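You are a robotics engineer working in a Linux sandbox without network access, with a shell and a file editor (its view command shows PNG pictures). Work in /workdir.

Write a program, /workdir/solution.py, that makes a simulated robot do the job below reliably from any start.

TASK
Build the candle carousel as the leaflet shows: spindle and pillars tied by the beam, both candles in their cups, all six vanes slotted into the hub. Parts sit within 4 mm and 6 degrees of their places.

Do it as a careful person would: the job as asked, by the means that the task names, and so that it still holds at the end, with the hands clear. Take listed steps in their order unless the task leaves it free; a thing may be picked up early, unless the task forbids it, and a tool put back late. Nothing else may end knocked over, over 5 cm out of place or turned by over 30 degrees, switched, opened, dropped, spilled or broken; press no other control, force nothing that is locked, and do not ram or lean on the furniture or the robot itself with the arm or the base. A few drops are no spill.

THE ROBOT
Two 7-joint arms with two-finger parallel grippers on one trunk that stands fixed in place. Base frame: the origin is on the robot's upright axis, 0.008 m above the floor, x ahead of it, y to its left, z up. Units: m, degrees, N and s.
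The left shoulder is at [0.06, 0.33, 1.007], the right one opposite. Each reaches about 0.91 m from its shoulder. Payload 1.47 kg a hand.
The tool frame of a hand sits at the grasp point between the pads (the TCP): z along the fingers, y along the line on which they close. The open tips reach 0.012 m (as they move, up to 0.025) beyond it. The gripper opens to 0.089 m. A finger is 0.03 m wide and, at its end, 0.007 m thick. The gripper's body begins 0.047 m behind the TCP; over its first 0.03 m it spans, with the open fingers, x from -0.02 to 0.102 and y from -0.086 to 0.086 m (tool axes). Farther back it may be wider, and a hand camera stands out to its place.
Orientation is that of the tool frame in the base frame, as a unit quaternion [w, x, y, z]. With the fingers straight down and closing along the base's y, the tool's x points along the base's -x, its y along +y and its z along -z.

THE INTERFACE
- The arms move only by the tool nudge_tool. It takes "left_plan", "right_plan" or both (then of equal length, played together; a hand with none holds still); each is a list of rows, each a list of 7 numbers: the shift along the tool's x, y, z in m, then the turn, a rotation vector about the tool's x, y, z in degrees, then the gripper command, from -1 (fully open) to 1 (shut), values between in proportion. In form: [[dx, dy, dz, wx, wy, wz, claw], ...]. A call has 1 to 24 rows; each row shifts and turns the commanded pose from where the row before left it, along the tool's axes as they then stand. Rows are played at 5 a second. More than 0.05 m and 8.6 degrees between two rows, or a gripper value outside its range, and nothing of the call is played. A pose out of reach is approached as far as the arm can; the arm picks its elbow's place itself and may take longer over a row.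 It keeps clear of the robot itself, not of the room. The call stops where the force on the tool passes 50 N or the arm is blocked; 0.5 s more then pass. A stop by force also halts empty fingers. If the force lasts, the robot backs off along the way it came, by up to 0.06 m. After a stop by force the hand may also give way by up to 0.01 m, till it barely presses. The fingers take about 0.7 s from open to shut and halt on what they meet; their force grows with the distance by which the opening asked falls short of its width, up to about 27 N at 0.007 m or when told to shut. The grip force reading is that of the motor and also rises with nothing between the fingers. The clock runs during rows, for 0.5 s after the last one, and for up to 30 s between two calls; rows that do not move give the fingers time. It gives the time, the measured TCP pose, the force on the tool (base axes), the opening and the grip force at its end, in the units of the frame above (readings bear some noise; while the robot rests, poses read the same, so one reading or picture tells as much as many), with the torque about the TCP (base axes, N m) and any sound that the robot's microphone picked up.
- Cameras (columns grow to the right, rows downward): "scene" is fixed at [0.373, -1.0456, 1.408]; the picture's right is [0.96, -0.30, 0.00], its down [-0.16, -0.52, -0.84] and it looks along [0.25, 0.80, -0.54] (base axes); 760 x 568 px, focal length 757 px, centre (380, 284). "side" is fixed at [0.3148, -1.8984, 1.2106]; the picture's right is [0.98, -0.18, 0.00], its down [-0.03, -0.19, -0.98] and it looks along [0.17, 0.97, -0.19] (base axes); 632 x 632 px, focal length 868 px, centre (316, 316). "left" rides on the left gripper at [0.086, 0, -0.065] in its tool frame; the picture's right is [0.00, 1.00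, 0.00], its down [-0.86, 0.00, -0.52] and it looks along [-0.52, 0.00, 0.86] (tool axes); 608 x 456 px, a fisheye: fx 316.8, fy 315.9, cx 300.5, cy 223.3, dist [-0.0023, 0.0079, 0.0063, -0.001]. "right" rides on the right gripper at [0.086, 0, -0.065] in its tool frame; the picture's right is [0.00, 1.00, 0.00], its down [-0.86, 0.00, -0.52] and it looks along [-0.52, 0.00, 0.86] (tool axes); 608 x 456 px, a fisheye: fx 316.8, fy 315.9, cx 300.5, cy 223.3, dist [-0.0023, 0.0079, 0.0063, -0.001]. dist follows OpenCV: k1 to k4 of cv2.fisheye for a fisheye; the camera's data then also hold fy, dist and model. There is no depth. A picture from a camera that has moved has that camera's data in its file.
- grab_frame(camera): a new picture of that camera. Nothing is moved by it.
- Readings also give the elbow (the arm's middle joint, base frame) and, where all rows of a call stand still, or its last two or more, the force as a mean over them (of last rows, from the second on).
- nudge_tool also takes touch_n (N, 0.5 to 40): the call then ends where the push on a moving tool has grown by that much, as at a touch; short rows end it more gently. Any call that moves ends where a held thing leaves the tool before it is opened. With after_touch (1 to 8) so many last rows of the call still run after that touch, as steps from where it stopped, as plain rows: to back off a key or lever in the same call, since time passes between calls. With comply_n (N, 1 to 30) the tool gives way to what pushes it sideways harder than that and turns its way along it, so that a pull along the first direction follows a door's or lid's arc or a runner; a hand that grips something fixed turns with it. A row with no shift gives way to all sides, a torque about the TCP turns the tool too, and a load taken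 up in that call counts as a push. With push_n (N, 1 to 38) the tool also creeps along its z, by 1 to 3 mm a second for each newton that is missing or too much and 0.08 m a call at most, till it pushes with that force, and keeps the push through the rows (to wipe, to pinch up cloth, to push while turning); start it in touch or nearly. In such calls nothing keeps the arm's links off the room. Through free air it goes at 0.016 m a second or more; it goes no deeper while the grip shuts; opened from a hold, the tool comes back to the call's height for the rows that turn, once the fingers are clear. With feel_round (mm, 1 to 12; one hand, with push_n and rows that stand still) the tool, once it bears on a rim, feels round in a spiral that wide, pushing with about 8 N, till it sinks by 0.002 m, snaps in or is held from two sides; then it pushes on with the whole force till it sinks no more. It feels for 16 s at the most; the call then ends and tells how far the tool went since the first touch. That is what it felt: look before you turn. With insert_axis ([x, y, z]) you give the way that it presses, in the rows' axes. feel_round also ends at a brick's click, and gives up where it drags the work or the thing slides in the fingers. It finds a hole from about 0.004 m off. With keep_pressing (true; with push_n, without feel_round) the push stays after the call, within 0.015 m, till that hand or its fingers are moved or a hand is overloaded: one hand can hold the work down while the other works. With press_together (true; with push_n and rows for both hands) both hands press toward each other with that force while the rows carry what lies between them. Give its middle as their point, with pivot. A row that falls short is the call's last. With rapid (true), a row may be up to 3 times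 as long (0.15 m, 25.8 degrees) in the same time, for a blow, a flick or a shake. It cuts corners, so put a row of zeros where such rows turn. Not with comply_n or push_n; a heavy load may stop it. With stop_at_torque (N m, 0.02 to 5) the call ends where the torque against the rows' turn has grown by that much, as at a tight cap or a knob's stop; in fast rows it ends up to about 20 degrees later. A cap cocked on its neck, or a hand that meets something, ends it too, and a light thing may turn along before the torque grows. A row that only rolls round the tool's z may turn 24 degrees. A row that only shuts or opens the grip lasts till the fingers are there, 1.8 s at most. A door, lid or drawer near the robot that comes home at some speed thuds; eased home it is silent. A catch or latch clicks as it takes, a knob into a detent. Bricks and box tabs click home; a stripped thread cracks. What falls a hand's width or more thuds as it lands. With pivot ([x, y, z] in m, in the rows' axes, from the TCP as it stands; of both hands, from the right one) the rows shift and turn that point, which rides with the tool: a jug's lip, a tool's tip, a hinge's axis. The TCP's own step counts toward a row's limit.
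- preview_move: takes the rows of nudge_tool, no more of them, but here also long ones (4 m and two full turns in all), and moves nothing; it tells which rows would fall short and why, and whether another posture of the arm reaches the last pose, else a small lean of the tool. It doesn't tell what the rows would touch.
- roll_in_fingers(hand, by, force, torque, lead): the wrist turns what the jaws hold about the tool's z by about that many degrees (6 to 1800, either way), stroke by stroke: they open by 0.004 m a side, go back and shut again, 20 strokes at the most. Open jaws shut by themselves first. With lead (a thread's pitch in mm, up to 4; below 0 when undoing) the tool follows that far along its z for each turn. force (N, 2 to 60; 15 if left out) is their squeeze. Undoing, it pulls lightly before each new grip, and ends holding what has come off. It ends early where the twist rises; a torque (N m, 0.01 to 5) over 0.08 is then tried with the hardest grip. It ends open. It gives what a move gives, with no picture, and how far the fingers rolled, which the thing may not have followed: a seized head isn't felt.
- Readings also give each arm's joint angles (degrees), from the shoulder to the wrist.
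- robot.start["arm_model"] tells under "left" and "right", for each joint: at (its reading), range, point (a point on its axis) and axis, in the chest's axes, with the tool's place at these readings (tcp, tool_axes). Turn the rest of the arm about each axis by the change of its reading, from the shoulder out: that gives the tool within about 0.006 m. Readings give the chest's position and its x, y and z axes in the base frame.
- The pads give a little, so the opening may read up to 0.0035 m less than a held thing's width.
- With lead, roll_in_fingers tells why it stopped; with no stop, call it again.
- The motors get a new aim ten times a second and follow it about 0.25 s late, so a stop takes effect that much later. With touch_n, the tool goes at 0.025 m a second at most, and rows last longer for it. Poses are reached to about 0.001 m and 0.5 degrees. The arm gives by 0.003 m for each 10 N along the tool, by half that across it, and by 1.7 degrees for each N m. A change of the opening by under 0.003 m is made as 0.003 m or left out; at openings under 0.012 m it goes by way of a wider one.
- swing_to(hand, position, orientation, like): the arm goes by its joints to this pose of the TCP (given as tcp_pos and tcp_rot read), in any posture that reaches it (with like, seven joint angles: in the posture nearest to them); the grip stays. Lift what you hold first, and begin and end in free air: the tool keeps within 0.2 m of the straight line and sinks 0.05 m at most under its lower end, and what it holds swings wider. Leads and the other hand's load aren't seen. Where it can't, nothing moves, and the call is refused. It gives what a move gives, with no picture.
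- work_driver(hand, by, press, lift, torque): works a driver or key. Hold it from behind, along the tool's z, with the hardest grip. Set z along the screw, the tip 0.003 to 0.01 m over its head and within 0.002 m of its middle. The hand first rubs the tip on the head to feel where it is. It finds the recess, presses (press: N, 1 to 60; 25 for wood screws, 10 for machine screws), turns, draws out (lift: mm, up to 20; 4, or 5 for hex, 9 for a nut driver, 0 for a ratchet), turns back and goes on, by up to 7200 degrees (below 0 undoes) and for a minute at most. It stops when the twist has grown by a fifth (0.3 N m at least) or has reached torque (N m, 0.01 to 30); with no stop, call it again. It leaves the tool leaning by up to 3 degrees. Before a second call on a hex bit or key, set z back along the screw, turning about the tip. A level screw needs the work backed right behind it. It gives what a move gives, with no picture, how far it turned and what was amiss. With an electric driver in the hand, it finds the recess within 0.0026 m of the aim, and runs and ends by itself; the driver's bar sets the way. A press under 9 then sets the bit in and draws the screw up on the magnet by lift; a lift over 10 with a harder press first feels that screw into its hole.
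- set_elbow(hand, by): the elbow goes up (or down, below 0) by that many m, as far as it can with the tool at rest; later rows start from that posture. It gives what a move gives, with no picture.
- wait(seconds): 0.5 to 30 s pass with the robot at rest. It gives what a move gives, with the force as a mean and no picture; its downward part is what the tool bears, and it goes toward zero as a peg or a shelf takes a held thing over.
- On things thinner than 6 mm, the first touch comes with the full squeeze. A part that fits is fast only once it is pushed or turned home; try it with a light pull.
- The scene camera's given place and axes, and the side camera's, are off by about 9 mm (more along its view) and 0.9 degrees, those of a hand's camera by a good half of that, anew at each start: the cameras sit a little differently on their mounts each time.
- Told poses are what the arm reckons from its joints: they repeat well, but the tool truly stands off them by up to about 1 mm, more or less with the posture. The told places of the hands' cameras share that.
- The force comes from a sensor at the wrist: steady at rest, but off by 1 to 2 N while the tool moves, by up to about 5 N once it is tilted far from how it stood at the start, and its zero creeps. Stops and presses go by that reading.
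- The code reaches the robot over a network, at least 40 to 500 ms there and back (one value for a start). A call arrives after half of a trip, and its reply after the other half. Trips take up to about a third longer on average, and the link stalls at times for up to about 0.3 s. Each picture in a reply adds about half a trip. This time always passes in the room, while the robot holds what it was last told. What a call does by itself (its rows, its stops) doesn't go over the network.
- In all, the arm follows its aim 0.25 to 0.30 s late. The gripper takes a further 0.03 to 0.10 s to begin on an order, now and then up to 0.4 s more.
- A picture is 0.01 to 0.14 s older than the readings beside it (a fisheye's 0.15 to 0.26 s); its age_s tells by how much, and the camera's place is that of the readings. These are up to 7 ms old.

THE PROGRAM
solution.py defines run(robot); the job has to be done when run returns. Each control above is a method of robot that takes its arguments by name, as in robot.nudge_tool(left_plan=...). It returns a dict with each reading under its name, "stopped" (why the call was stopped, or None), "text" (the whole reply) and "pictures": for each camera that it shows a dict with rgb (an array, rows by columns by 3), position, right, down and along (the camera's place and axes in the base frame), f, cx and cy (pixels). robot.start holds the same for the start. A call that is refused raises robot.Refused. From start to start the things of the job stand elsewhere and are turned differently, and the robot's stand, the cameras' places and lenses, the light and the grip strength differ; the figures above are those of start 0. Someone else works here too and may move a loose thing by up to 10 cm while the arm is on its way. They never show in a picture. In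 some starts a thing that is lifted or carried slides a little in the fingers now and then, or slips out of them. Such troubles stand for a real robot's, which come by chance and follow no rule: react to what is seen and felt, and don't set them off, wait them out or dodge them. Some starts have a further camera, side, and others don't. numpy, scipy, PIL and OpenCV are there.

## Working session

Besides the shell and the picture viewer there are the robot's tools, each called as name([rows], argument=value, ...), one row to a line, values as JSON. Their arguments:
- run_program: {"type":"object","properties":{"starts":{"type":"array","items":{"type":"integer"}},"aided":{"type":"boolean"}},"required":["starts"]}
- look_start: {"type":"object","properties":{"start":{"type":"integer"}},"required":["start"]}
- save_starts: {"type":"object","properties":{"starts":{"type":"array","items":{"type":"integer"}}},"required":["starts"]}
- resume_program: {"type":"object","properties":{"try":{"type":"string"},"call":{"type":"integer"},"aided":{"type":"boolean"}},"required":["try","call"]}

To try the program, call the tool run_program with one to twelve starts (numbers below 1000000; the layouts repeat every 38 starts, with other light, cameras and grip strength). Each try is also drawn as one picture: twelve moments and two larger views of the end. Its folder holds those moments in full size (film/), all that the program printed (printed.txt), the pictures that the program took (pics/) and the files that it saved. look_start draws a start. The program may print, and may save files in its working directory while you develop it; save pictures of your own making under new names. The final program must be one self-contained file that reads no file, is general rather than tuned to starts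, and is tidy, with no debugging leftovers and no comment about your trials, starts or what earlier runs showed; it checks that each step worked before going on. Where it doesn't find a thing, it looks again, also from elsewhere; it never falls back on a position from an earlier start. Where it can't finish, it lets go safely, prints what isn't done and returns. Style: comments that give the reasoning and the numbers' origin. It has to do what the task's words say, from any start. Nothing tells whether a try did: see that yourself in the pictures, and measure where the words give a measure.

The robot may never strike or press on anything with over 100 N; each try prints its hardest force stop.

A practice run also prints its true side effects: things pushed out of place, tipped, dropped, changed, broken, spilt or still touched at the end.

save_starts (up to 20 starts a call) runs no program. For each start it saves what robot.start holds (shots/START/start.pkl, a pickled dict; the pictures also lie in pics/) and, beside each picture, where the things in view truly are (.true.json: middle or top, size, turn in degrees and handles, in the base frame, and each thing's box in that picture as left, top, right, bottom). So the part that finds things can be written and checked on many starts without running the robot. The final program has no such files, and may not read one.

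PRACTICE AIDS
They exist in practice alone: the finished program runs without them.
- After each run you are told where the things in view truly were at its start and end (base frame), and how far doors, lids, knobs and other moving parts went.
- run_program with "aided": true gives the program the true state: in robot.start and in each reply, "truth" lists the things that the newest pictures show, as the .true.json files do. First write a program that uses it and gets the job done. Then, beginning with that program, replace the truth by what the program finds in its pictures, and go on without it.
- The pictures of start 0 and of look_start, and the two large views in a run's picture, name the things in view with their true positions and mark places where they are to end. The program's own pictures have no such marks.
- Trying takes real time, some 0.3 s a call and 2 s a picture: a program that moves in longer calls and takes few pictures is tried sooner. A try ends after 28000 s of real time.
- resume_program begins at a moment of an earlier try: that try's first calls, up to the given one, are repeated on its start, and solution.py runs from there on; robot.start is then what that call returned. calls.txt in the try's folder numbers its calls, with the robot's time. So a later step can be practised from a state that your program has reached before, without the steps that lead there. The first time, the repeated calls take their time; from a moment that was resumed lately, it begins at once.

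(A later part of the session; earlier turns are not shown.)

```bash
cd /workdir && ls && wc -l src/*.py && cat build.sh tap.py
```

```text
build.sh
dev.py
ex5.py
ex6.py
ex7.py
mont.py
o1.txt
o2.txt
old
pics
runs
shots
solution.py
src
start0
t5.py
t6.py
t7.py
t8.py
t9.py
tap.py
truth.py
v
   96 src/a_geom.py
  160 src/b_shape.py
  289 src/c_parts.py
  247 src/d_vision.py
  156 src/e_search.py
  178 src/f_arm.py
  179 src/g_cell.py
  242 src/h_job.py
 1547 total
#!/bin/sh
cd /workdir; cat src/*.py "$@" > solution.py


# ---- dev only ----
import pickle as _pk, time as _time, traceback as _tb
_run = run
_logf = None
def log(*a):
    global _logf
    if _logf is None: _logf = open('log.txt', 'w')
    print(f'[{_Tap.n} {_Tap.t:.0f}s]', *a, file=_logf, flush=True)
def mmdeg(T): return untwist(T)*[1e3,1e3,1e3,57.3,57.3,57.3]
class _Tap:
    n = 0; t = 0
    def __init__(s, r):
        s._r = r; s.start = r.start; s.Refused = r.Refused; s._f = open('tape.pkl', 'wb'); _pk.dump(r.start, s._f); s.truth = r.start.get('truth')
    def __getattr__(s, name):
        def call(**k):
            _Tap.n += 1
            try: rep = getattr(s._r, name)(**k)
            except s.Refused as e:
                _pk.dump((name, k, str(e)), s._f); s._f.flush(); log('REFUSED', name, e); raise
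            c = dict(rep); c['pictures'] = {n: {a: b for a, b in p.items() if a != 'rgb'} for n, p in rep.get('pictures', {}).items()}
            _pk.dump((name, k, c), s._f); s._f.flush(); _Tap.t = rep.get('t', _Tap.t); s.truth = rep.get('truth'); s.last = rep
            return rep
        return call
def run(robot):
    np.set_printoptions(precision=2, suppress=True, linewidth=200)
    t0 = _time.time()
    try: _run(_Tap(robot))
    except Exception: log(_tb.format_exc()); print(_tb.format_exc()[-400:])
    log('END real', round(_time.time() - t0), 'cpu', round(_time.process_time()))
def snap(views, things, others):
    ims = []
    for view in views:
        im = cv2.resize(view.picture['rgb'][..., ::-1], None, fx=3, fy=3, interpolation=cv2.INTER_CUBIC)
        for t in trace_all([view], things, others, 2):
            pl, cl = t.nearest_edges(np.zeros(t.count))
            for q, e, c in zip(view.pixels(apply(view.place(t.thing), t.points)), pl, cl):
                cv2.circle(im, tuple(int(v) for v in np.round((q * 3 + 1) * 16)), 18, (0,255,0) if abs(e) < .5 and c > .2 else (0,255,255) if abs(e) < 1 and c > .1 else (255,0,255), -1, cv2.LINE_AA, 4)
        ims.append(im)
    cv2.imwrite(f'snap{_Tap.n:03d}.jpg', np.hstack(ims), [1, 85])
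```

```bash
cd /workdir && cat src/a_geom.py src/b_shape.py src/c_parts.py
```

```text
import functools
import itertools

import cv2
import numpy as np
from scipy.spatial import cKDTree
from scipy.spatial.distance import cdist
from scipy.spatial.transform import Rotation

MM = 0.001
X, Y, Z = np.eye(3)


# ======================================================================================
# Poses: 4 x 4 matrices, metres and degrees
# ======================================================================================

def shift(x=0.0, y=0.0, z=0.0):
    pose = np.eye(4)
    pose[:3, 3] = x, y, z
    return pose


def turn(axis, degrees):
    pose = np.eye(4)
    pose[:3, :3] = cv2.Rodrigues(np.radians(degrees) * np.asarray(axis, float))[0]
    return pose


def frame(origin, z_axis, x_hint):
    """The pose at origin with that z axis, and its x axis as near to x_hint as can be."""
    z_axis = unit(z_axis)
    y_axis = unit(np.cross(z_axis, x_hint))
    pose = shift(*origin)
    pose[:3, :3] = np.column_stack([np.cross(y_axis, z_axis), y_axis, z_axis])
    return pose


def twist(vector):
    """The pose made by a shift (m) and a rotation vector (radians)."""
    pose = shift(*vector[:3])
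    pose[:3, :3] = cv2.Rodrigues(np.array(vector[3:], float))[0]
    return pose


def untwist(pose):
    return np.r_[pose[:3, 3], Rotation.from_matrix(pose[:3, :3]).as_rotvec()]


def inverse(pose):
    result = np.eye(4)
    result[:3, :3] = pose[:3, :3].T
    result[:3, 3] = -pose[:3, 3] @ pose[:3, :3]
    return result


def apply(pose, points):
    return np.asarray(points) @ pose[:3, :3].T + pose[:3, 3]


def rotate(pose, vectors):
    return np.asarray(vectors) @ pose[:3, :3].T


def length(vectors):
    return np.sqrt(np.einsum('...i,...i', vectors, vectors))


def unit(vectors):
    return np.asarray(vectors) / np.maximum(length(vectors), 1e-12)[..., None]


def apart(a, b):
    """Distance and angle between two poses."""
    step = untwist(inverse(a) @ b)
    return length(step[:3]), np.degrees(length(step[3:]))


def between(a, b, share):
    return a @ twist(share * untwist(inverse(a) @ b))


def angle_between(a, b):
    return np.degrees(np.arccos(np.clip(np.sum(unit(a) * unit(b), -1), -1, 1)))


def bearing(vector):
    return np.degrees(np.arctan2(vector[1], vector[0]))


def heading(degrees):
    return np.array([np.cos(np.radians(degrees)), np.sin(np.radians(degrees)), 0.0])


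def wrap(degrees, period=360):
    return (degrees + period / 2) % period - period / 2


# ======================================================================================
# Shapes: the edges that a picture shows of a thing, and the solids that it fills
# ======================================================================================

class Shape:
    """A rigid thing. The builders take millimetres; all that is stored is in metres.

    edges:  points on its edges, each with its tangent and the normals of the two faces
    flanks: slices of turned surfaces, whose outline depends on where the camera is
    solids: boxes and cylinders, for hiding what is behind and for keeping clear
    """

    def __init__(self, name):
        self.name = name
        self.edges, self.edge_paints = [], []
        self.flanks, self.flank_paints = [], []
        self.solids, self.solid_paints = [], []

    def edge(self, start, end, face_a, face_b, paint, pose=np.eye(4)):
        start, end = np.array(start, float), np.array(end, float)
        size = length(end - start)
        count = int(np.clip(round(size / 2.3), 1, 14))
        # Corners are rounded by the lens's blur, so the points keep off both ends.
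        margin = min(0.7, 0.25 * size) / size
        for share in margin + (1 - 2 * margin) * (np.arange(count) + 0.5) / count:
            point = apply(pose, (start + share * (end - start)) * MM)
            self.edges.append([point, *rotate(pose, unit([end - start, face_a, face_b]))])
            self.edge_paints.append(paint)

    def prism(self, outline, bottom, top, paint, pose=np.eye(4), lid=True, walls=True,
              skip=()):
        """The edges of an anticlockwise outline drawn out along z, less the sides in skip."""
        corners = np.c_[np.array(outline, float), np.zeros(len(outline))]
        following = np.roll(corners, -1, 0)
        normals = unit(np.cross(following - corners, Z))
        for i, (a, b) in enumerate(zip(corners, following)):
            if lid and i not in skip:
                self.edge(a + top * Z, b + top * Z, Z, normals[i], paint, pose)
            if walls and i not in skip:
                self.edge(a + bottom * Z, b + bottom * Z, -Z, normals[i], paint, pose)
            if walls and top - bottom > 4 and np.cross(normals[i - 1], normals[i])[2] > 0.5:
                self.edge(a + bottom * Z, a + top * Z, normals[i - 1], normals[i], paint, pose)

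    def lathe(self, profile, paint, at=(0, 0), rims=(), solid=True, flanks=True):
        """A turned profile of (radius, height), anticlockwise; rims lists its sharp corners."""
        profile = np.array(profile, float)
        steps = np.diff(profile, axis=0)
        centre = np.array([*at, 0.0])
        for i in rims:
            radius, height = profile[i]
            count = int(np.clip(radius * 2.5, 16, 64))
            for angle in np.arange(count) * 360 / count:
                out = heading(angle)
                faces = [unit(dz * out - dr * Z) for dr, dz in steps[i - 1:i + 1]]
                self.edges.append([(centre + radius * out + height * Z) * MM,
                                   np.cross(Z, out), *faces])
                self.edge_paints.append(paint)
        for (radius, height), (dr, dz) in zip(profile, steps):
            count = int(np.clip(round(dz / 2.3), 0, 20)) if flanks else 0
            for share in (np.arange(count) + 0.8) / (count + 0.6):
                self.flanks.append([*(centre + (height + share * dz) * Z) * MM,
                                    (radius + share * dr) * MM, dr / dz])
                self.flank_paints.append(paint)
            if solid and dz > 0.9:
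                self.cylinder(min(radius, radius + dr), height, height + dz, paint, at)

    def box(self, xs, ys, zs, paint, pose=np.eye(4), round_=False):
        spans = np.array([xs, ys, zs], float) * MM
        half = np.abs(spans[:, 1] - spans[:, 0]) / 2
        self.solids.append((inverse(pose @ shift(*spans.mean(1))), half, round_))
        self.solid_paints.append(paint)

    def slab(self, xs, ys, zs, paint, pose=np.eye(4)):
        """A box with all its edges."""
        self.prism([(xs[0], ys[0]), (xs[1], ys[0]), (xs[1], ys[1]), (xs[0], ys[1])], *zs, paint, pose)
        self.box(xs, ys, zs, paint, pose)

    def cylinder(self, radius, bottom, top, paint, at=(0, 0)):
        self.box((at[0] - radius, at[0] + radius), (at[1] - radius, at[1] + radius),
                 (bottom, top), paint, round_=True)

    def finish(self):
        self.edges = np.array(self.edges, float).reshape(-1, 4, 3)
        self.flanks = np.array(self.flanks, float).reshape(-1, 5)
        self.edge_paints = np.array(self.edge_paints, int)
        self.flank_paints = np.array(self.flank_paints, int)
        self.into, self.halves, self.round = (np.array(c) for c in zip(*self.solids))
        signs = np.array(list(itertools.product((-1, 1), repeat=3)))
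        corners = np.vstack([apply(inverse(into), signs * half) for into, half, _ in self.solids])
        self.middle = (corners.min(0) + corners.max(0)) / 2
        self.extent = (corners.max(0) - corners.min(0)) / 2
        self.radius = length(corners - self.middle).max()
        self.balls = np.vstack([self.fill(*solid) for solid in self.solids])
        return self

    @staticmethod
    def fill(into, half, round_):
        """Balls (x, y, z, radius) that stand for a solid; they bulge a little to cover its edges."""
        radius = max(half.min(), 3 * MM)
        lines = [np.linspace(-room, room, 1 + int(np.ceil(room / (0.75 * radius))))
                 for room in np.maximum(half - radius, 0)]
        centres = np.array(list(itertools.product(*lines)))
        if round_:
            centres = centres[length(centres[:, :2]) <= max(half[0] - 0.5 * radius, 0)]
        return np.c_[apply(inverse(into), centres), np.full(len(centres), 1.25 * radius)]

    def distances(self, points):
        """Signed distances of points (in the shape's frame) from each of its solids."""
        result = np.empty((len(self.solids), len(points)))
        for row, (into, half, round_) in zip(result, self.solids):
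            local = into[:3, :3] @ points.T + into[:3, 3:]
            over = np.abs(local) - half[:, None]
            if round_:
                over = np.array([np.hypot(local[0], local[1]) - half[0], over[2]])
            row[:] = length(np.maximum(over, 0).T) + np.minimum(over.max(0), 0)
        return result

    def distance(self, points):
        return self.distances(points).min(0)

    def hides(self, eye, points, grow):
        """Which of the sight lines from eye to points pass through the solids, grown so much."""
        start = (self.into[:, :3, :3] @ eye + self.into[:, :3, 3])[:, None]
        ray = (points - eye) @ self.into[:, :3, :3].transpose(0, 2, 1) + 1e-12
        half = np.maximum(self.halves + grow, 1e-5)[:, None]
        first, second = (-half - start) / ray, (half - start) / ray
        enter, leave = np.minimum(first, second).max(2), np.maximum(first, second).min(2)
        flat = (ray[..., :2] ** 2).sum(2)
        nearest = -(ray[..., :2] * start[..., :2]).sum(2) / flat
        chord = nearest ** 2 - ((start[..., :2] ** 2).sum(2) - half[..., 0] ** 2) / flat
        chord = np.where(self.round[:, None], np.sign(chord) * np.sqrt(np.abs(chord)), np.inf)
        enter, leave = np.maximum(enter, nearest - chord), np.minimum(leave, nearest + chord)
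        return (np.maximum(enter, 0) < np.minimum(leave, 1)).any(0)

    def outline(self, eye):
        """The edges seen from eye: points, unit vectors across the edge (outward), paints,
        and whether the edge stands against a background or is a crease between two faces."""
        points, tangents, face_a, face_b = self.edges.transpose(1, 0, 2)
        to_eye = unit(eye - points)
        facing = np.array([(face_a * to_eye).sum(1), (face_b * to_eye).sum(1)])
        # Next to a face seen edge on, a crease melts into the outline and can't be told from it.
        shown = (facing.max(0) > 0.03) & ((facing.min(0) < 0) | (facing.min(0) > 0.2))
        groups = [(points[shown], tangents[shown], (face_a + face_b)[shown],
                   self.edge_paints[shown], facing.min(0)[shown] < 0)]
        centres, radii, slopes = self.flanks[:, :3], self.flanks[:, 3:4], self.flanks[:, 4:]
        level = (eye - centres) * [1, 1, 0]
        cosine = (radii + slopes * (eye - centres)[:, 2:]) / (length(level)[:, None] + 1e-9)
        shown = np.abs(cosine[:, 0]) < 0.8
        sine = np.sqrt(np.maximum(1 - cosine ** 2, 0))
        for side in (-1, 1):
            out = cosine * unit(level) + side * sine * np.cross(Z, unit(level))
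            groups.append(((centres + radii * out)[shown], unit(Z + slopes * out)[shown],
                           out[shown], self.flank_paints[shown], shown[shown]))
        points, tangents, outward, paints, free = (np.concatenate(c) for c in zip(*groups))
        across = np.cross(unit(points - eye), tangents)
        shown = (length(across) > 0.25) & ~self.hides(eye, points, -0.15 * MM)
        across = unit(across) * np.where((across * outward).sum(1) < 0, -1, 1)[:, None]
        return points[shown], across[shown], paints[shown], free[shown]


# ======================================================================================
# The parts: paints, measures (mm, taken from close pictures) and ways to hold them
# ======================================================================================

ANY, RED, WOOD, BROWN, BRASS, WHITE, BLACK, BLUE = range(8)


def ramp(values, zero, one):
    return np.clip((values - zero) / (one - zero), 0, 1)


def hues(rgb):
    """Log ratios of red and of blue to green, which shade and exposure leave alone."""
    logs = np.log(cv2.GaussianBlur(rgb.astype(np.float32), (0, 0), 0.7) + 6)
    return logs[..., [0, 2]] - logs[..., [1]]


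def colour_cast(rgb):
    """How far a camera's hues are off, going by the blue table top."""
    hue = hues(rgb)
    blue = hue[(hue[..., 1] - hue[..., 0] > 0.15) & (rgb[..., 1] > 50)]
    return np.median(blue, 0) - [-0.18, 0.15] if len(blue) > 10000 else np.zeros(2)


def paint_maps(rgb, cast):
    """For each paint, how well each pixel matches it; the bounds lie between the paints' hues."""
    red, blue = (hues(rgb) - cast.astype(np.float32)).transpose(2, 0, 1)
    bright = rgb.max(2).astype(np.float32)
    warm, ruddy = ramp(red - blue, 0.15, 0.35), red + 0.7 * blue
    return np.array([
        np.full(red.shape, 0.7),
        ramp(red + 1.3 * blue, 0.2, 0.45),
        warm * ramp(ruddy, 0.135, 0.085) * ramp(ruddy, -0.17, -0.09),
        warm * ramp(ruddy, 0.07, 0.12) * ramp(ruddy, 0.45, 0.3),
        warm * ramp(ruddy, -0.03, -0.15),
        ramp(np.hypot(red - 0.03, blue + 0.05), 0.18, 0.1) * ramp(bright, 55, 85),
        ramp(bright, 90, 60),
        ramp(blue - red, 0.05, 0.15)], np.float32)


SOCKET_SPAN, CUP_SPAN = 68, 71            # from the base's middle, along its x and its y
PLATE_TOP, SOCKET_TOP, BEARING_TOP = 18.7, 34, 38
PEG, PILLAR_LENGTH, SPINDLE_LENGTH = 12, 166, 200
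BEAM_HEIGHT = 13
HUB_FLAT, HUB_HEIGHT = 26, 22
VANE_HALF = 5.9                           # half the height and width of a vane's root
BLADE_TWIST = 35


def mirrored(half):
    """An outline from its half at negative y."""
    return half + [(x, -y) for x, y in half[::-1] if y]


def base_shape():
    shape = Shape('base')
    shape.lathe([(0, 3), (97, 3), (97, 9.6), (91.7, 9.6), (91.7, PLATE_TOP), (0, PLATE_TOP)],
                BROWN, rims=(1, 2, 4), flanks=False)
    for side in (-1, 1):
        shape.lathe([(11.8, PLATE_TOP), (11.8, 33.7), (5, 33.7), (5, PLATE_TOP)],
                    RED, (side * SOCKET_SPAN, 0), rims=(1, 2))
        shape.lathe([(16.4, PLATE_TOP), (16.4, 24.2), (10, 24.2), (10, 33.8), (7.7, 33.8)],
                    BRASS, (0, side * CUP_SPAN), rims=(1, 3))
    shape.lathe([(8.8, PLATE_TOP), (8.8, BEARING_TOP), (3, BEARING_TOP)], BRASS, rims=(1,))
    return shape.finish()


def spindle_shape():
    shape = Shape('spindle')
    shape.lathe([(0, 0), (2.4, 0), (2.4, 23.3)], ANY, rims=(1,))
    shape.lathe([(0, 23.3), (43.8, 23.3), (43.8, 27.7), (0, 27.7)], WHITE, rims=(1, 2))
    shape.lathe([(6.5, 27.7), (6.5, 133.5), (0, 133.5)], WOOD, rims=(1,))
    shape.lathe([(2.5, 133.5), (2.5, 199.6), (0, 199.6)], ANY, rims=(1,))
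    # The figures on the disc may stand any way round, so they count as one drum.
    shape.cylinder(38, 33, 46, ANY)
    shape.cylinder(32, 46, 72, ANY)
    return shape.finish()


def pillar_shape():
    shape = Shape('pillar')
    foot = [(0, 0.3), (4.45, 0.3), (4.45, 12.3), (9, 12.3), (9, 20), (6.4, 25), (8.3, 30), (7, 35)]
    shape.lathe(foot + [(r, PILLAR_LENGTH - z) for r, z in foot[::-1]], WOOD, rims=(1, 3, 12, 14))
    return shape.finish()


def candle_shape():
    shape = Shape('candle')
    shape.lathe([(0, 0), (6.9, 0), (6.9, 63.6), (1, 72), (0, 72)], RED, rims=(1,))
    return shape.finish()


def beam_shape():
    shape = Shape('beam')
    shape.slab((-83.9, 83.9), (-11.95, 11.95), (0.1, BEAM_HEIGHT - 0.1), RED)
    for x, radius in ((-SOCKET_SPAN, 4.7), (0, 2.9), (SOCKET_SPAN, 4.7)):
        shape.lathe([(11, BEAM_HEIGHT), (radius, BEAM_HEIGHT), (radius, 0), (11, 0)],
                    RED, (x, 0), rims=(1, 2))
    return shape.finish()


SLOT = mirrored([(0, -2.9), (-3.7, -2.9), (-3.7, -5.3), (-10.3, -5.3)])


def hub_shape():
    shape = Shape('hub')
    half_side = HUB_FLAT * np.tan(np.pi / 6)
    side = np.array([(0, -half_side)] + SLOT) + [HUB_FLAT, 0]
    outline = np.vstack([side @ turn(Z, 60 * k)[:2, :2].T for k in range(6)])
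    shape.prism(outline, 0, HUB_HEIGHT, RED, walls=False)
    shape.prism(outline[::len(side)], 0, HUB_HEIGHT, RED, lid=False)
    shape.lathe([(3, 10), (3, 0), (10, 0)], RED, rims=(1,))
    for k in range(3):
        shape.box((-HUB_FLAT, HUB_FLAT), (-half_side, half_side), (0, HUB_HEIGHT), RED, turn(Z, 60 * k))
    return shape.finish()


def vane_shape():
    """The origin lies in the slot's mouth, x runs to the blade's tip."""
    shape = Shape('vane')
    heights = (-VANE_HALF, VANE_HALF)
    shape.prism(mirrored([(-9.7, -4.78), (-4, -4.78), (-4, -2.53), (0.6, -2.53)]), *heights,
                WOOD, skip=(3,))
    shape.prism(mirrored([(0.6, -2.53), (0.6, -VANE_HALF), (24, -VANE_HALF)]), -5.65, 5.65,
                WOOD, skip=(5,))
    shape.box((-9.7, -4), (-4.78, 4.78), heights, WOOD)
    shape.box((-5, 2), (-2.53, 2.53), heights, WOOD)
    shape.box((0.6, 24), heights, (-5.65, 5.65), WOOD)
    blade = turn(X, BLADE_TWIST)
    shape.prism(mirrored([(24, -7.8), (74.2, -19.7), (82, -11.9), (84.1, 0)]), -1.2, 1.2,
                WOOD, blade, skip=(6,))
    for start, end, half_width in ((23, 82, 7.6), (35, 82, 10.4), (48, 80, 13.5), (61, 77, 16.6)):
        shape.box((start, end), (-half_width, half_width), (-1.2, 1.2), WOOD, blade)
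    return shape.finish()


def plank_shape(name, long, wide, high):
    shape = Shape(name)
    shape.slab((-long / 2, long / 2), (-wide / 2, wide / 2), (0, high), BROWN)
    return shape.finish()


def leaflet_shape():
    """A tent of card whose printed side faces -y."""
    shape = Shape('leaflet')
    front = shift(y=-96 * MM) @ turn(X, -20)
    shape.prism([(-210, 0), (210, 0), (210, 2), (-210, 2)], 0, 281, WHITE, front)
    # Its foot stands out against the table; the rest is as pale as the wall behind it.
    shape.box((-210, 210), (0, 3), (0, 30), WHITE, front)
    shape.box((-210, 210), (0, 3), (30, 281), ANY, front)
    shape.box((-210, 210), (-3, 0), (0, 281), ANY, shift(y=96 * MM) @ turn(X, 20))
    return shape.finish()


def finger_root(gap):
    """A finger hangs on a 55 mm link, so it comes forward as it shuts (mm along the tool's z)."""
    return -90.9 + np.sqrt(55 ** 2 - (gap / 2 - 9) ** 2)


FINGER_LENGTH, FINGER_HALF = 59.5, 15


@functools.lru_cache(64)
def hand_shape(gap):
    """The gripper in the tool frame at an opening in mm, with its camera and the last link."""
    shape = Shape('hand')
    y, z = gap / 2, finger_root(gap)
    for side in (turn(Z, 0), turn(Z, 180)):
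        finger = side @ shift(0, (y + 0.1) * MM, z * MM)
        pad = [(-14.6, 24), (14.6, 24), (14.6, 57.4), (12.6, 59.4), (-12.6, 59.4), (-14.6, 57.4)]
        shape.prism(pad, -6.8, 0, BLACK, finger @ turn(X, 90), walls=False, skip=(0, 2, 4))
        for x in (-1, 1):
            shape.edge((16 * x, 6.8, 47), (16 * x, 6.8, 57), x * X, Y, BLACK, finger)
            shape.edge((15.3 * x, 2, 59), (15.3 * x, 7, 59), x * X, Z, BLACK, finger)
            shape.edge((14 * x, 8, 43.45), (14 * x, 11, 43.45), x * X, Z, BLACK, finger)
        shape.box((-14.6, 14.6), (0, 6.8), (36, 58.8), BLACK, finger)
        shape.box((-14, 14), (0.5, 11.5), (15, 43.4), BLACK, finger)
        shape.box((-16, 16), (3, 22), (6, 24), BLACK, finger)
        shape.box((-12, 12), (12, 34), (-8, 12), BLACK, finger)
        for start, end, half_width in (((0, 35, -91), (0, y + 26, z), 7),
                                       ((0, 20, -76), (0, y + 11, z + 15), 16)):
            link = side @ frame(np.array(start) * MM, np.subtract(end, start), X)
            shape.box((-half_width, half_width), (-7, 7), (0, 55), BLACK, link)
    shape.box((-21, 21), (-50, 50), (-110, -47), WHITE)
    shape.box((-32, 32), (-48, 48), (-150, -88), WHITE)
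    shape.cylinder(40, -290, -135, WHITE)
    shape.box((-62, -30), (-16, 16), (-114, -72), BLACK)
    shape.finish()
    # The camera and its stalk are there to be kept clear of; they hide nothing from the camera.
    stalk = np.array([(93, 0, -75, 27), (68, 0, -102, 13), (50, 0, -118, 13)]) * MM
    shape.balls = np.vstack([shape.balls, stalk])
    return shape


BASE, SPINDLE, PILLAR, CANDLE = base_shape(), spindle_shape(), pillar_shape(), candle_shape()
BEAM, HUB, VANE = beam_shape(), hub_shape(), vane_shape()
RAIL, BLOCK = plank_shape('rail', 276, 40, 26), plank_shape('block', 280, 60, 23)
LEAFLET = leaflet_shape()

DOWN = turn(X, 180)    # fingers down, camera toward +x


def raised(mm):
    return shift(z=mm * MM)


# How each thing can rest above the table top, and the turn after which it looks the same again.
# The first are the ways in which the kit is laid out; the others come of a fall.
RESTS = {
    BASE: [(raised(0), 180)], RAIL: [(raised(0), 180)], BLOCK: [(raised(0), 180)],
    LEAFLET: [(turn(Z, -160), 140)],
    SPINDLE: [(raised(0), 1), (raised(1.2) @ turn(Y, 29.5), 360), (raised(49) @ turn(Y, 103.5), 360)],
    PILLAR: [(raised(10), 1), (raised(9) @ turn(Y, 90), 180)],
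    CANDLE: [(raised(5), 1), (raised(0), 1), (raised(7) @ turn(Y, 90), 360)],
    BEAM: [(raised(0), 180), (raised(12) @ turn(X, 90), 180)],
    HUB: [(raised(0), 60), (raised(HUB_HEIGHT) @ turn(X, 180), 60), (raised(HUB_FLAT) @ turn(Y, 90), 360)],
    VANE: [(raised(20.1) @ turn(Y, 3), 360), (raised(11) @ turn(Y, 6.5) @ turn(X, -33.5), 360)],
}

ROUND = [turn(Z, angle) for angle in range(0, 360, 15)]
# The poses, in a part's own frame, in which it is the same as before.
SYMMETRIES = {
    SPINDLE: ROUND, CANDLE: ROUND, BASE: ROUND,
    PILLAR: ROUND + [raised(PILLAR_LENGTH) @ turn(X, 180) @ spin for spin in ROUND],
    BEAM: [side @ spin for side in (raised(0), raised(BEAM_HEIGHT) @ turn(X, 180)) for spin in ROUND[::12]],
    HUB: ROUND[::4], VANE: [turn(X, 0), turn(X, 180)],
}


class Grasp:
    """The tool's pose on a part, the fingers closing along the part's y on width (mm).

    The tool points down, leaning toward +x by pitch. The fingers' lowest corner, or for a
    pitch of 0 the middle of their ends, lies at (x, z). They open by slack a side to get there.
    """

    def __init__(self, width, pitch, x, z, slack, cost=0.0, turned=np.eye(4), firm=True):
        tip = finger_root(width) + FINGER_LENGTH
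        self.pose = (turned @ shift(x * MM, 0, z * MM) @ turn(Y, -pitch) @ DOWN
                     @ shift(np.sign(pitch) * FINGER_HALF * MM, 0, -tip * MM))
        self.width, self.gap, self.cost, self.firm = width, width + 2 * slack, cost, firm
        self.pitch = pitch  # DEV


def crossing(width, height, pitch, beyond, cost=0.0):
    """A grasp on a rod along z, which the tool's axis crosses at height, beyond (mm) from the tips."""
    sine, cosine = np.sin(np.radians(pitch)), np.cos(np.radians(pitch))
    return Grasp(width, pitch, beyond * sine - np.sign(pitch) * FINGER_HALF * cosine,
                 height - beyond * cosine - FINGER_HALF * abs(sine), 12, cost)


def rod_grasps(width, height, pitches):
    """Deep grasps, and shallow ones whose tips end 5.5 mm past the axis, for a rod that lies."""
    shallow = [(pitch, (5.5 - FINGER_HALF * np.cos(np.radians(pitch))) / abs(np.sin(np.radians(pitch))))
               for pitch in (-60, -45, 45, 60, 75, 90)]
    return ([crossing(width, height, pitch, 12, 0.4 * (pitch < 0)) for pitch in pitches]
            + [crossing(width, height, pitch, beyond, 2.0 - abs(pitch) / 90) for pitch, beyond in shallow])


def slab_grasps(width, lowest):
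    """Grasps on a flat part, with the pads' patch about its middle."""
    return [Grasp(width, pitch, np.sign(pitch) * (abs(pitch) - 45) / 3.5, lowest, 10,
                  (abs(pitch) / 70) ** 2 + 0.3 * (pitch < 0)) for pitch in (-35, -20, 0, 20, 35, 50, 62)]


def vane_grasps():
    """A finger is wider than a vane's root, so only its corner dips in between hub and blade,
    with the camera over the tenon. The loose grasps pinch a lying vane by its root's edges."""
    grasps = []
    for z, pitches, cost in ((-3.5, (35, 42, 50, 58), 0.0), (-1.0, (24, 32, 40, 50, 58), 0.8)):
        for pitch in pitches:
            slope = np.tan(np.radians(pitch))
            nearest, farthest = (6.6 - z) / slope, 21.8 - (5.5 - z) * slope
            grasps.append(Grasp(2 * VANE_HALF, pitch, -(nearest + farthest) / 2, z, 3,
                                cost + ((pitch - 40) / 30) ** 2, turn(Z, 180)))
    for roll, pitch, end in itertools.product((18, 34, 50), (-25, 0, 25, 45), (0, 180)):
        grasps.append(Grasp(15.5, pitch, (11 if pitch else 8) * np.cos(np.radians(end)), -5.5, 7,
                            1.0 + abs(roll - 34) / 30, turn(X, roll) @ turn(Z, end), firm=False))
    return grasps


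GRASPS = {
    SPINDLE: rod_grasps(13, 112, (-45, -30, 30, 45, 60, 75)),
    PILLAR: rod_grasps(14, 100, (-40, 35, 50, 65, 80)) + [crossing(18, 148, pitch, 12, 1.5) for pitch in (0, 20)],
    CANDLE: rod_grasps(14, 52, (-30, -15, 0, 15, 30, 45, 60)),
    BEAM: slab_grasps(24, 2), HUB: slab_grasps(2 * HUB_FLAT, 3), VANE: vane_grasps(),
}
```

```bash
cd /workdir && cat src/d_vision.py src/e_search.py
```

```text
# ======================================================================================
# Seeing: fitting shapes to the edges in the hand cameras' pictures
# ======================================================================================

class Placed:
    """A pose that a fit may adjust."""

    def __init__(self, pose):
        self.pose = pose


class Thing(Placed):
    """A shape with a pose: in the base frame, or in the tool frame of the arm that holds it."""

    def __init__(self, shape, pose, holder=None):
        super().__init__(pose)
        self.shape, self.holder = shape, holder


def doubt(mm, degrees, axes=np.eye(4)):
    """The covariance of a pose, from its spreads along and about the given axes of its frame."""
    spreads = np.r_[np.broadcast_to(mm, 3) * MM, np.radians(np.broadcast_to(degrees, 3))]
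    basis = np.kron(np.eye(2), axes[:3, :3])
    basis[:3, 3:] = np.cross(axes[:3, 3], axes[:3, :3].T).T
    return basis @ np.diag(spreads ** 2) @ basis.T


def level_doubt(thing, mm, degrees):
    """The same along the room's axes, about the thing's middle."""
    return doubt(mm, degrees, frame(thing.shape.middle, thing.pose[2, :3], thing.pose[0, :3]))


class View:
    """A picture from a hand camera, with how both hands stood when it was taken."""

    def __init__(self, picture, arm, stances, hands):
        self.picture, self.arm, self.stances, self.hands = picture, arm, stances, hands
        # Light blurs before the camera's gamma is put on, so edges are found with that undone.
        self.rgb = 81 * (picture['rgb'].astype(np.float32) / 130) ** 1.6
        self.paints = paint_maps(picture['rgb'], arm.cast)
        self.own_hand = next(hand for hand in hands if hand.holder is arm)

    @property
    def camera(self):
        return self.stances[self.arm].pose @ self.arm.mount.pose

    def place(self, thing):
        return self.stances[thing.holder].pose @ thing.pose if thing.holder else thing.pose

    def pixels(self, points):
        """Where points of the base frame show."""
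        return project(self.picture, apply(inverse(self.camera), points))

    def shows(self, points, things=(), grow=1.0 * MM):
        """Which points lie in the picture, with neither a hand nor one of things before them."""
        shown = in_picture(self.picture, self.pixels(points))
        placed = [(thing.shape, self.place(thing)) for thing in (*self.hands, *things)]
        return shown & ~hidden(self.camera[:3, 3], points, placed, grow)


def told_camera(picture):
    return frame(picture['position'], np.array(picture['along']), np.array(picture['right']))


def project(lens, points):
    """OpenCV's fisheye model, from the camera's frame to pixels."""
    off_axis = np.hypot(points[..., 0], points[..., 1]) + 1e-12
    angle = np.arctan2(off_axis, points[..., 2])
    bent = np.minimum(angle, 1.6) ** 2
    scale = angle * np.polyval([*lens['dist'][::-1], 1], bent) / off_axis
    return points[..., :2] * scale[..., None] * [lens['f'], lens['fy']] + [lens['cx'], lens['cy']]


def in_picture(lens, pixels, border=4):
    """Inside the frame, and inside the lens's circle, which cuts the corners off at 1.08 f."""
    rows, columns = lens['rgb'].shape[:2]
    inside = (pixels > border) & (pixels < [columns - 1 - border, rows - 1 - border])
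    return inside.all(-1) & (length(pixels - [lens['cx'], lens['cy']]) < 1.08 * lens['f'] - border)


def hidden(eye, points, placed, grow):
    """Which points are hidden from eye by any of the (shape, pose) pairs."""
    result = np.zeros(len(points), bool)
    rays = points - eye
    for shape, pose in placed:
        middle = apply(pose, shape.middle) - eye
        share = np.clip(rays @ middle / (rays ** 2).sum(1), 0, 1)
        near = ~result & (length(share[:, None] * rays - middle) < shape.radius + 2 * grow)
        if near.any():
            back = inverse(pose)
            result[near] = shape.hides(apply(back, eye), apply(back, points[near]), grow)
    return result


def sample(image, pixels, how=cv2.INTER_LINEAR):
    """The image's values at a two-dimensional array of pixels."""
    return cv2.remap(image, pixels.astype(np.float32), None, how, borderMode=cv2.BORDER_REPLICATE)


class Trace:
    """What one view shows across each visible edge point of one thing, reach pixels each way."""

    STEP = 0.5    # pixels between the samples across an edge
    SIDE = 4      # samples from an edge to where its two sides show their own colours

    def __init__(self, view, thing, others, reach):
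        self.view, self.thing = view, thing
        pose = view.place(thing)
        points, across, paints, free = thing.shape.outline(apply(inverse(pose), view.camera[:3, 3]))
        world = apply(pose, points)
        covers = [(other.shape, view.place(other)) for other in (*view.hands, *others)
                  if other is not thing]
        shown = in_picture(view.picture, view.pixels(world))
        shown[shown] = ~hidden(view.camera[:3, 3], world[shown], covers, 0.8 * MM)
        self.points, self.paints, self.free = points[shown], paints[shown], free[shown]
        self.count = len(self.points)
        if self.count:
            to_camera = inverse(view.camera) @ pose
            self.across = rotate(to_camera, across[shown])
            self.read(unit(apply(to_camera, self.points)), reach)

    def read(self, sights, reach):
        view, side = self.view, self.SIDE
        half = int(reach / self.STEP) + 1
        self.offsets = np.arange(-half, half + 1) * self.STEP
        steps = np.arange(-half - side, half + side + 1) * self.STEP / view.picture['f']
        lines = sights[:, None] + steps[:, None] * self.across[:, None]
        # Three lines side by side average the grain out without blurring the edge.
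        along = 0.8 * np.cross(sights, self.across)[:, None] / view.picture['f']
        pixels = [project(view.picture, lines + k * along) for k in (-1, 0, 1)]
        colours = sum(sample(view.rgb, p, cv2.INTER_CUBIC) for p in pixels) / 3
        self.slope = length(colours[:, side + 1:1 - side] - colours[:, side - 1:-side - 1])
        painted = np.zeros(lines.shape[:2])
        for paint in set(self.paints):
            painted[self.paints == paint] = sample(view.paints[paint], pixels[1][self.paints == paint])
        self.inside, outside = painted[:, :-2 * side], painted[:, 2 * side:]
        # An edge counts by its contrast, up to a limit, and more with the right paint within.
        contrast = self.slope / (self.slope + 3 + 0.05 * colours[:, side:-side].mean(2))
        ends = np.where(self.free[:, None], np.maximum(self.inside - outside, 0), 0)
        self.strength = contrast * (0.25 + 0.5 * self.inside + 0.5 * ends)

    def drift(self):
        """How far, in pixels across the edges, the points have gone since they were traced."""
        to_camera = inverse(self.view.camera) @ self.view.place(self.thing)
        return self.view.picture['f'] * (unit(apply(to_camera, self.points)) * self.across).sum(1)

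    def nearest_edges(self, drift):
        """For each point the best edge near its drift: where it is, and how clear."""
        before, here, after = self.slope[:, :-2], self.slope[:, 1:-1], self.slope[:, 2:]
        peak = (here >= before) & (here > after)
        bend = np.minimum(before - 2 * here + after, -1e-6)
        places = self.offsets[1:-1] + self.STEP * np.clip(0.5 * (before - after) / bend, -1, 1)
        clear = peak * self.strength[:, 1:-1]
        best = (clear / (1 + ((places - drift[:, None]) / 2) ** 2)).argmax(1)
        rows = np.arange(self.count)
        return places[rows, best], clear[rows, best]

    def gradient(self, loose):
        """Pixels of drift for each point, per step of each loose pose in its own frame."""
        view, thing = self.view, self.thing
        world = apply(view.place(thing), self.points)
        pull = rotate(view.camera, self.across)
        pull *= view.picture['f'] / length(world - view.camera[:3, 3])[:, None]
        own = view.stances[view.arm]
        links = [(thing, view.place(thing), 1), (view.arm.mount, view.camera, -1), (own, own.pose, -1)]
        if thing.holder:
            links.append((view.stances[thing.holder], view.stances[thing.holder].pose, 1))
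        result = np.zeros((self.count, 6 * len(loose)))
        for placed, pose, sign in links:
            if placed in loose:
                back, at = inverse(pose), 6 * loose.index(placed)
                local = rotate(back, pull)
                result[:, at:at + 6] += sign * np.c_[local, np.cross(apply(back, world), local)]
        return result


def trace_all(views, things, others, reach):
    traces = [Trace(view, thing, others, reach) for view in views for thing in things]
    return [trace for trace in traces if trace.count]


def hunt(views, things, placed, covariance, others=(), reach=14):
    """Bring things onto their edges from afar, by moving one pose within its doubt.

    Many poses are tried on the edges read once; the best tenth breeds the next round, while
    the edges are blurred less and less.
    """
    traces = trace_all(views, things, others, reach)
    if not traces:
        return
    gradient = np.vstack([trace.gradient([placed]) for trace in traces]).astype(np.float32)
    strength = np.vstack([trace.strength for trace in traces]).astype(np.float32)
    strength = np.pad(strength - strength.mean(1, keepdims=True), ((0, 0), (1, 1)))
    starts = np.arange(len(strength)) * strength.shape[1]
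    root = np.linalg.cholesky(covariance)
    random = np.random.default_rng(0)
    tried = random.normal(size=(1500, 6))
    for blur in np.geomspace(reach / 6, 0.5, 6):
        blurred = cv2.GaussianBlur(strength, (0, 1), blur / Trace.STEP).ravel()
        columns = (tried @ root.T).astype(np.float32) @ gradient.T / Trace.STEP
        columns = np.clip(columns + strength.shape[1] / 2, 0, strength.shape[1] - 1).astype(int)
        scores = blurred[starts + columns].mean(1) - 0.0005 * (tried ** 2).sum(1)
        best = tried[np.argsort(-scores)[:40]]
        scatter = 0.6 * np.linalg.cholesky(np.cov(best.T) + 1e-4 * np.eye(6))
        parents = best[(random.random(500) ** 2 * len(best)).astype(int)]
        tried = np.vstack([best, parents + random.normal(size=parents.shape) @ scatter.T])
    placed.pose = placed.pose @ twist(root @ best[0])


def settle(pairs, doubts, others=(), reaches=(3, 2)):
    """Least squares on the nearest edges of each (view, thing), moving the poses in doubts."""
    loose = list(doubts)
    priors = [inverse(placed.pose) for placed in loose]
    firmness = np.zeros((6 * len(loose),) * 2)
    for i, placed in enumerate(loose):
        firmness[6 * i:6 * i + 6, 6 * i:6 * i + 6] = np.linalg.inv(doubts[placed])
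    normal = firmness
    for reach in reaches:
        traces = [Trace(view, thing, others, reach) for view, thing in pairs]
        for tolerance in reach * np.array([0.5, 0.3, 0.2, 0.2]):
            normal = firmness.copy()
            push = -firmness @ np.concatenate([untwist(p @ n.pose) for p, n in zip(priors, loose)])
            for trace in (trace for trace in traces if trace.count):
                drift = trace.drift()
                places, clear = trace.nearest_edges(drift)
                # A clear edge is good to about a third of a pixel; stray ones fade out.
                weights = (clear / 0.3) ** 2 / (1 + ((places - drift) / tolerance) ** 2 / 2) ** 2
                gradient = trace.gradient(loose)
                normal += gradient.T @ (gradient * weights[:, None])
                push += gradient.T @ (weights * (places - drift))
            for placed, step in zip(loose, np.linalg.solve(normal, push).reshape(-1, 6)):
                placed.pose = placed.pose @ twist(step)
    covariance = np.linalg.inv(normal)
    return {placed: covariance[6 * i:6 * i + 6, 6 * i:6 * i + 6] for i, placed in enumerate(loose)}


def agreement(views, thing, others=()):
    """The share of a thing's visible outline that the pictures bear out, and its point count."""
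    borne, count = 0.0, 0
    for trace in trace_all(views, [thing], others, 2):
        places, clear = trace.nearest_edges(np.zeros(trace.count))
        painted = trace.inside[:, len(trace.offsets) // 2] > 0.2
        borne += (trace.free & painted & (np.abs(places) < 1) & (clear > 0.2)).sum()
        count += trace.free.sum()
    return borne / (count + 3), count


# ======================================================================================
# Searching: finding things on the table by their paint
# ======================================================================================

class Chart:
    """What a set of views shows above a patch of the table, layer by layer.

    A place inside a thing has that thing's paint from wherever it is seen, and a place beside
    it has not. So a thing is found by sliding its inside and its surroundings over the layers.
    """

    CELL = 3 * MM

    def __init__(self, views, low, high):
        self.views, self.low = views, np.array(low)
        self.size = np.ceil((np.array(high) - low) / self.CELL / 8).astype(int) * 8
        self.clear = [self.past_the_hands(view) for view in views]
        self.layers = {}

    @staticmethod
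    def past_the_hands(view):
        """The part of a picture that shows the room."""
        lens = view.picture
        rows, columns = lens['rgb'].shape[:2]
        pixels = np.stack(np.meshgrid(np.arange(2, columns, 4), np.arange(2, rows, 4)), -1)
        off_axis = (pixels - [lens['cx'], lens['cy']]) / [lens['f'], lens['fy']]
        angle = length(off_axis)[..., None]
        rays = np.concatenate([np.sin(angle) * unit(off_axis), np.cos(angle)], -1)
        shown = view.shows(apply(view.camera, 0.4 * rays.reshape(-1, 3)), grow=3 * MM)
        return cv2.resize(shown.reshape(pixels.shape[:2]).astype(np.float32), (columns, rows))

    def sightings(self, paint, height):
        """Each view's share of the paint on the cells at that height, and whether it sees them."""
        coarse = np.stack(np.meshgrid(*(np.arange(3.5, n, 8) for n in self.size), indexing='ij'), -1)
        points = np.insert(self.low + coarse * self.CELL, 2, height, -1)
        for view, clear in zip(self.views, self.clear):
            pixels = cv2.resize(view.pixels(points).astype(np.float32), None, fx=8, fy=8)
            yield sample(view.paints[paint], pixels), sample(clear, pixels)

    def layer(self, paint, height):
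        key = paint, round(height / (4 * MM))
        if key not in self.layers:
            shares, seen = np.array(list(self.sightings(paint, key[1] * 4 * MM))).swapaxes(0, 1)
            self.layers[key] = (shares * seen).sum(0) / (seen.sum(0) + 0.3)
        return self.layers[key]

    def table_height(self, lowest, highest):
        """The height at which the views agree best on what is table top and what is not."""
        def discord(height):
            shares, seen = np.array(list(self.sightings(BLUE, height))).swapaxes(0, 1)
            mean = (shares * seen).sum(0) / (seen.sum(0) + 1e-6)
            return (seen * (shares - mean) ** 2).sum() / np.maximum(seen.sum(0) - 1, 0).sum()

        # The outlines that agree are those of the flat parts, about 12 mm above the top.
        return min(np.arange(lowest, highest, 4 * MM), key=discord) - 12 * MM

    def table_outline(self, height):
        blue = (self.layer(BLUE, height) > 0.5).astype(np.uint8)
        cells = np.argwhere(cv2.morphologyEx(blue, cv2.MORPH_OPEN, np.ones((15, 15))))
        return cv2.convexHull((self.low + cells * self.CELL).astype(np.float32))

    def candidates(self, shape, rests, table):
        """The likely poses of a shape on the table, best first, as (score, pose)."""
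        found = []
        rows, columns = self.size
        for rest, period in rests:
            rest = shift(*-apply(rest, shape.middle)[:2], table.height) @ rest
            marks = list(probes(shape, rest))
            reach = max(length(point[:2]) for point, _, _ in marks)
            count = int(np.ceil(np.radians(period) * reach / (3 * MM + reach / 12)))
            turns = np.array([turn(Z, period * k / count) for k in range(count)])
            scores = np.zeros((count, rows, columns), np.float32)
            for point, paint, weight in marks:
                layer = np.float32(weight) * self.layer(paint, max(point[2], table.height))
                for score, (i, j) in zip(scores, np.round(turns[:, :2, :3] @ point / self.CELL).astype(int)):
                    score[max(-i, 0):rows - max(i, 0), max(-j, 0):columns - max(j, 0)] += (
                        layer[max(i, 0):rows - max(-i, 0), max(j, 0):columns - max(-j, 0)])
            best = scores.max(0)
            for i, j in np.argwhere((best >= cv2.dilate(best, np.ones((9, 9)))) & (best > 0.15)):
                place = self.low + np.array([i, j]) * self.CELL
                if table.room(place) > -10 * MM:
                    found.append((best[i, j], shift(*place) @ turns[scores[:, i, j].argmax()] @ rest))
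        return sorted(found, key=lambda candidate: -candidate[0])


class Table:
    def __init__(self, height, outline=None):
        self.height, self.outline = height, outline

    def room(self, place):
        """How far within the table's edge a place lies."""
        return cv2.pointPolygonTest(self.outline, (float(place[0]), float(place[1])), True)


@functools.lru_cache(None)
def cloud(shape):
    """For each paint of a shape: points within it, points a little outside, and how little."""
    halo = 4 * MM + shape.radius / 25
    points = shape.middle + (shape.extent + 2 * halo) * np.random.default_rng(0).uniform(-1, 1, (80000, 3))
    distances = shape.distances(points)
    result = {}
    for paint in set(shape.solid_paints) - {ANY}:
        away = distances[np.equal(shape.solid_paints, paint)].min(0)
        result[paint] = points[away < 0][:1500], points[(away > halo) & (away < 2 * halo)], halo
    return result


def probes(shape, rest, count=40):
    """(point, paint, weight): within a resting shape a paint counts for it, beside it against it."""
    for paint, (inside, outside, halo) in cloud(shape).items():
        inside, outside = apply(rest, inside), apply(rest, outside)
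        beside = outside[cKDTree(inside[:, :2]).query(outside[:, :2])[0] > halo]
        for sign, points in ((1, inside), (-1, beside)):
            # Each next point is the farthest from those taken, which spreads them evenly.
            nearest = np.full(len(points), np.inf)
            for _ in range(count):
                point = points[nearest.argmax()]
                nearest = np.minimum(nearest, length(points - point))
                yield point, paint, sign / count / len(cloud(shape))


def overlap(thing, other, margin):
    """The share of a thing that lies within margin of another."""
    points = np.vstack([inside[::10] for inside, _, _ in cloud(thing.shape).values()])
    return np.mean(other.shape.distance(apply(inverse(other.pose) @ thing.pose, points)) < margin)


def refine(views, thing, others, spread, reach=10):
    """Fit a thing to the views within spread (a covariance); returns its agreement."""
    hunt(views, [thing], thing, spread, others, reach)
    settle([(view, thing) for view in views], {thing: spread}, others)
    return agreement(views, thing, others)


def find(chart, shape, rests, table, known, count=1):
    """Up to count things of that shape that the views bear out and that aren't among the known."""
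    found, sure = [], []
    for score, pose in chart.candidates(shape, rests, table)[:4 * count + 20]:
        thing = Thing(shape, pose)
        if len(sure) >= count and score < 0.8 * sure[count - 1]:
            break
        if any(overlap(thing, other, 3 * MM) > 0.5 for other in known):
            continue
        off = max(2.5, (shape.radius / 0.07) ** 2)    # mm; the larger a thing, the vaguer its place
        spread = level_doubt(thing, (off, off, 0.5), (0.5, 0.5, 3))
        share, points = refine(chart.views, thing, known, spread, 5 + 2 * off)
        log(shape.name, round(score, 2), round(share, 2), points, thing.pose[:3, 3], thing.pose[:3, 2])  # DEV
        if share > 0.45:
            # Of two fits to one thing, the one that accounts for more edges is right.
            found = sorted(found + [((share - 0.45) * points, share, score, thing)], key=lambda fit: -fit[0])
            found = [fit for i, fit in enumerate(found)
                     if all(overlap(fit[-1], better[-1], 10 * MM) < 0.4 for better in found[:i])]
            sure = sorted((score for _, share, score, _ in found if share > 0.65), reverse=True)
    return [fit[-1] for fit in found[:count]]
```

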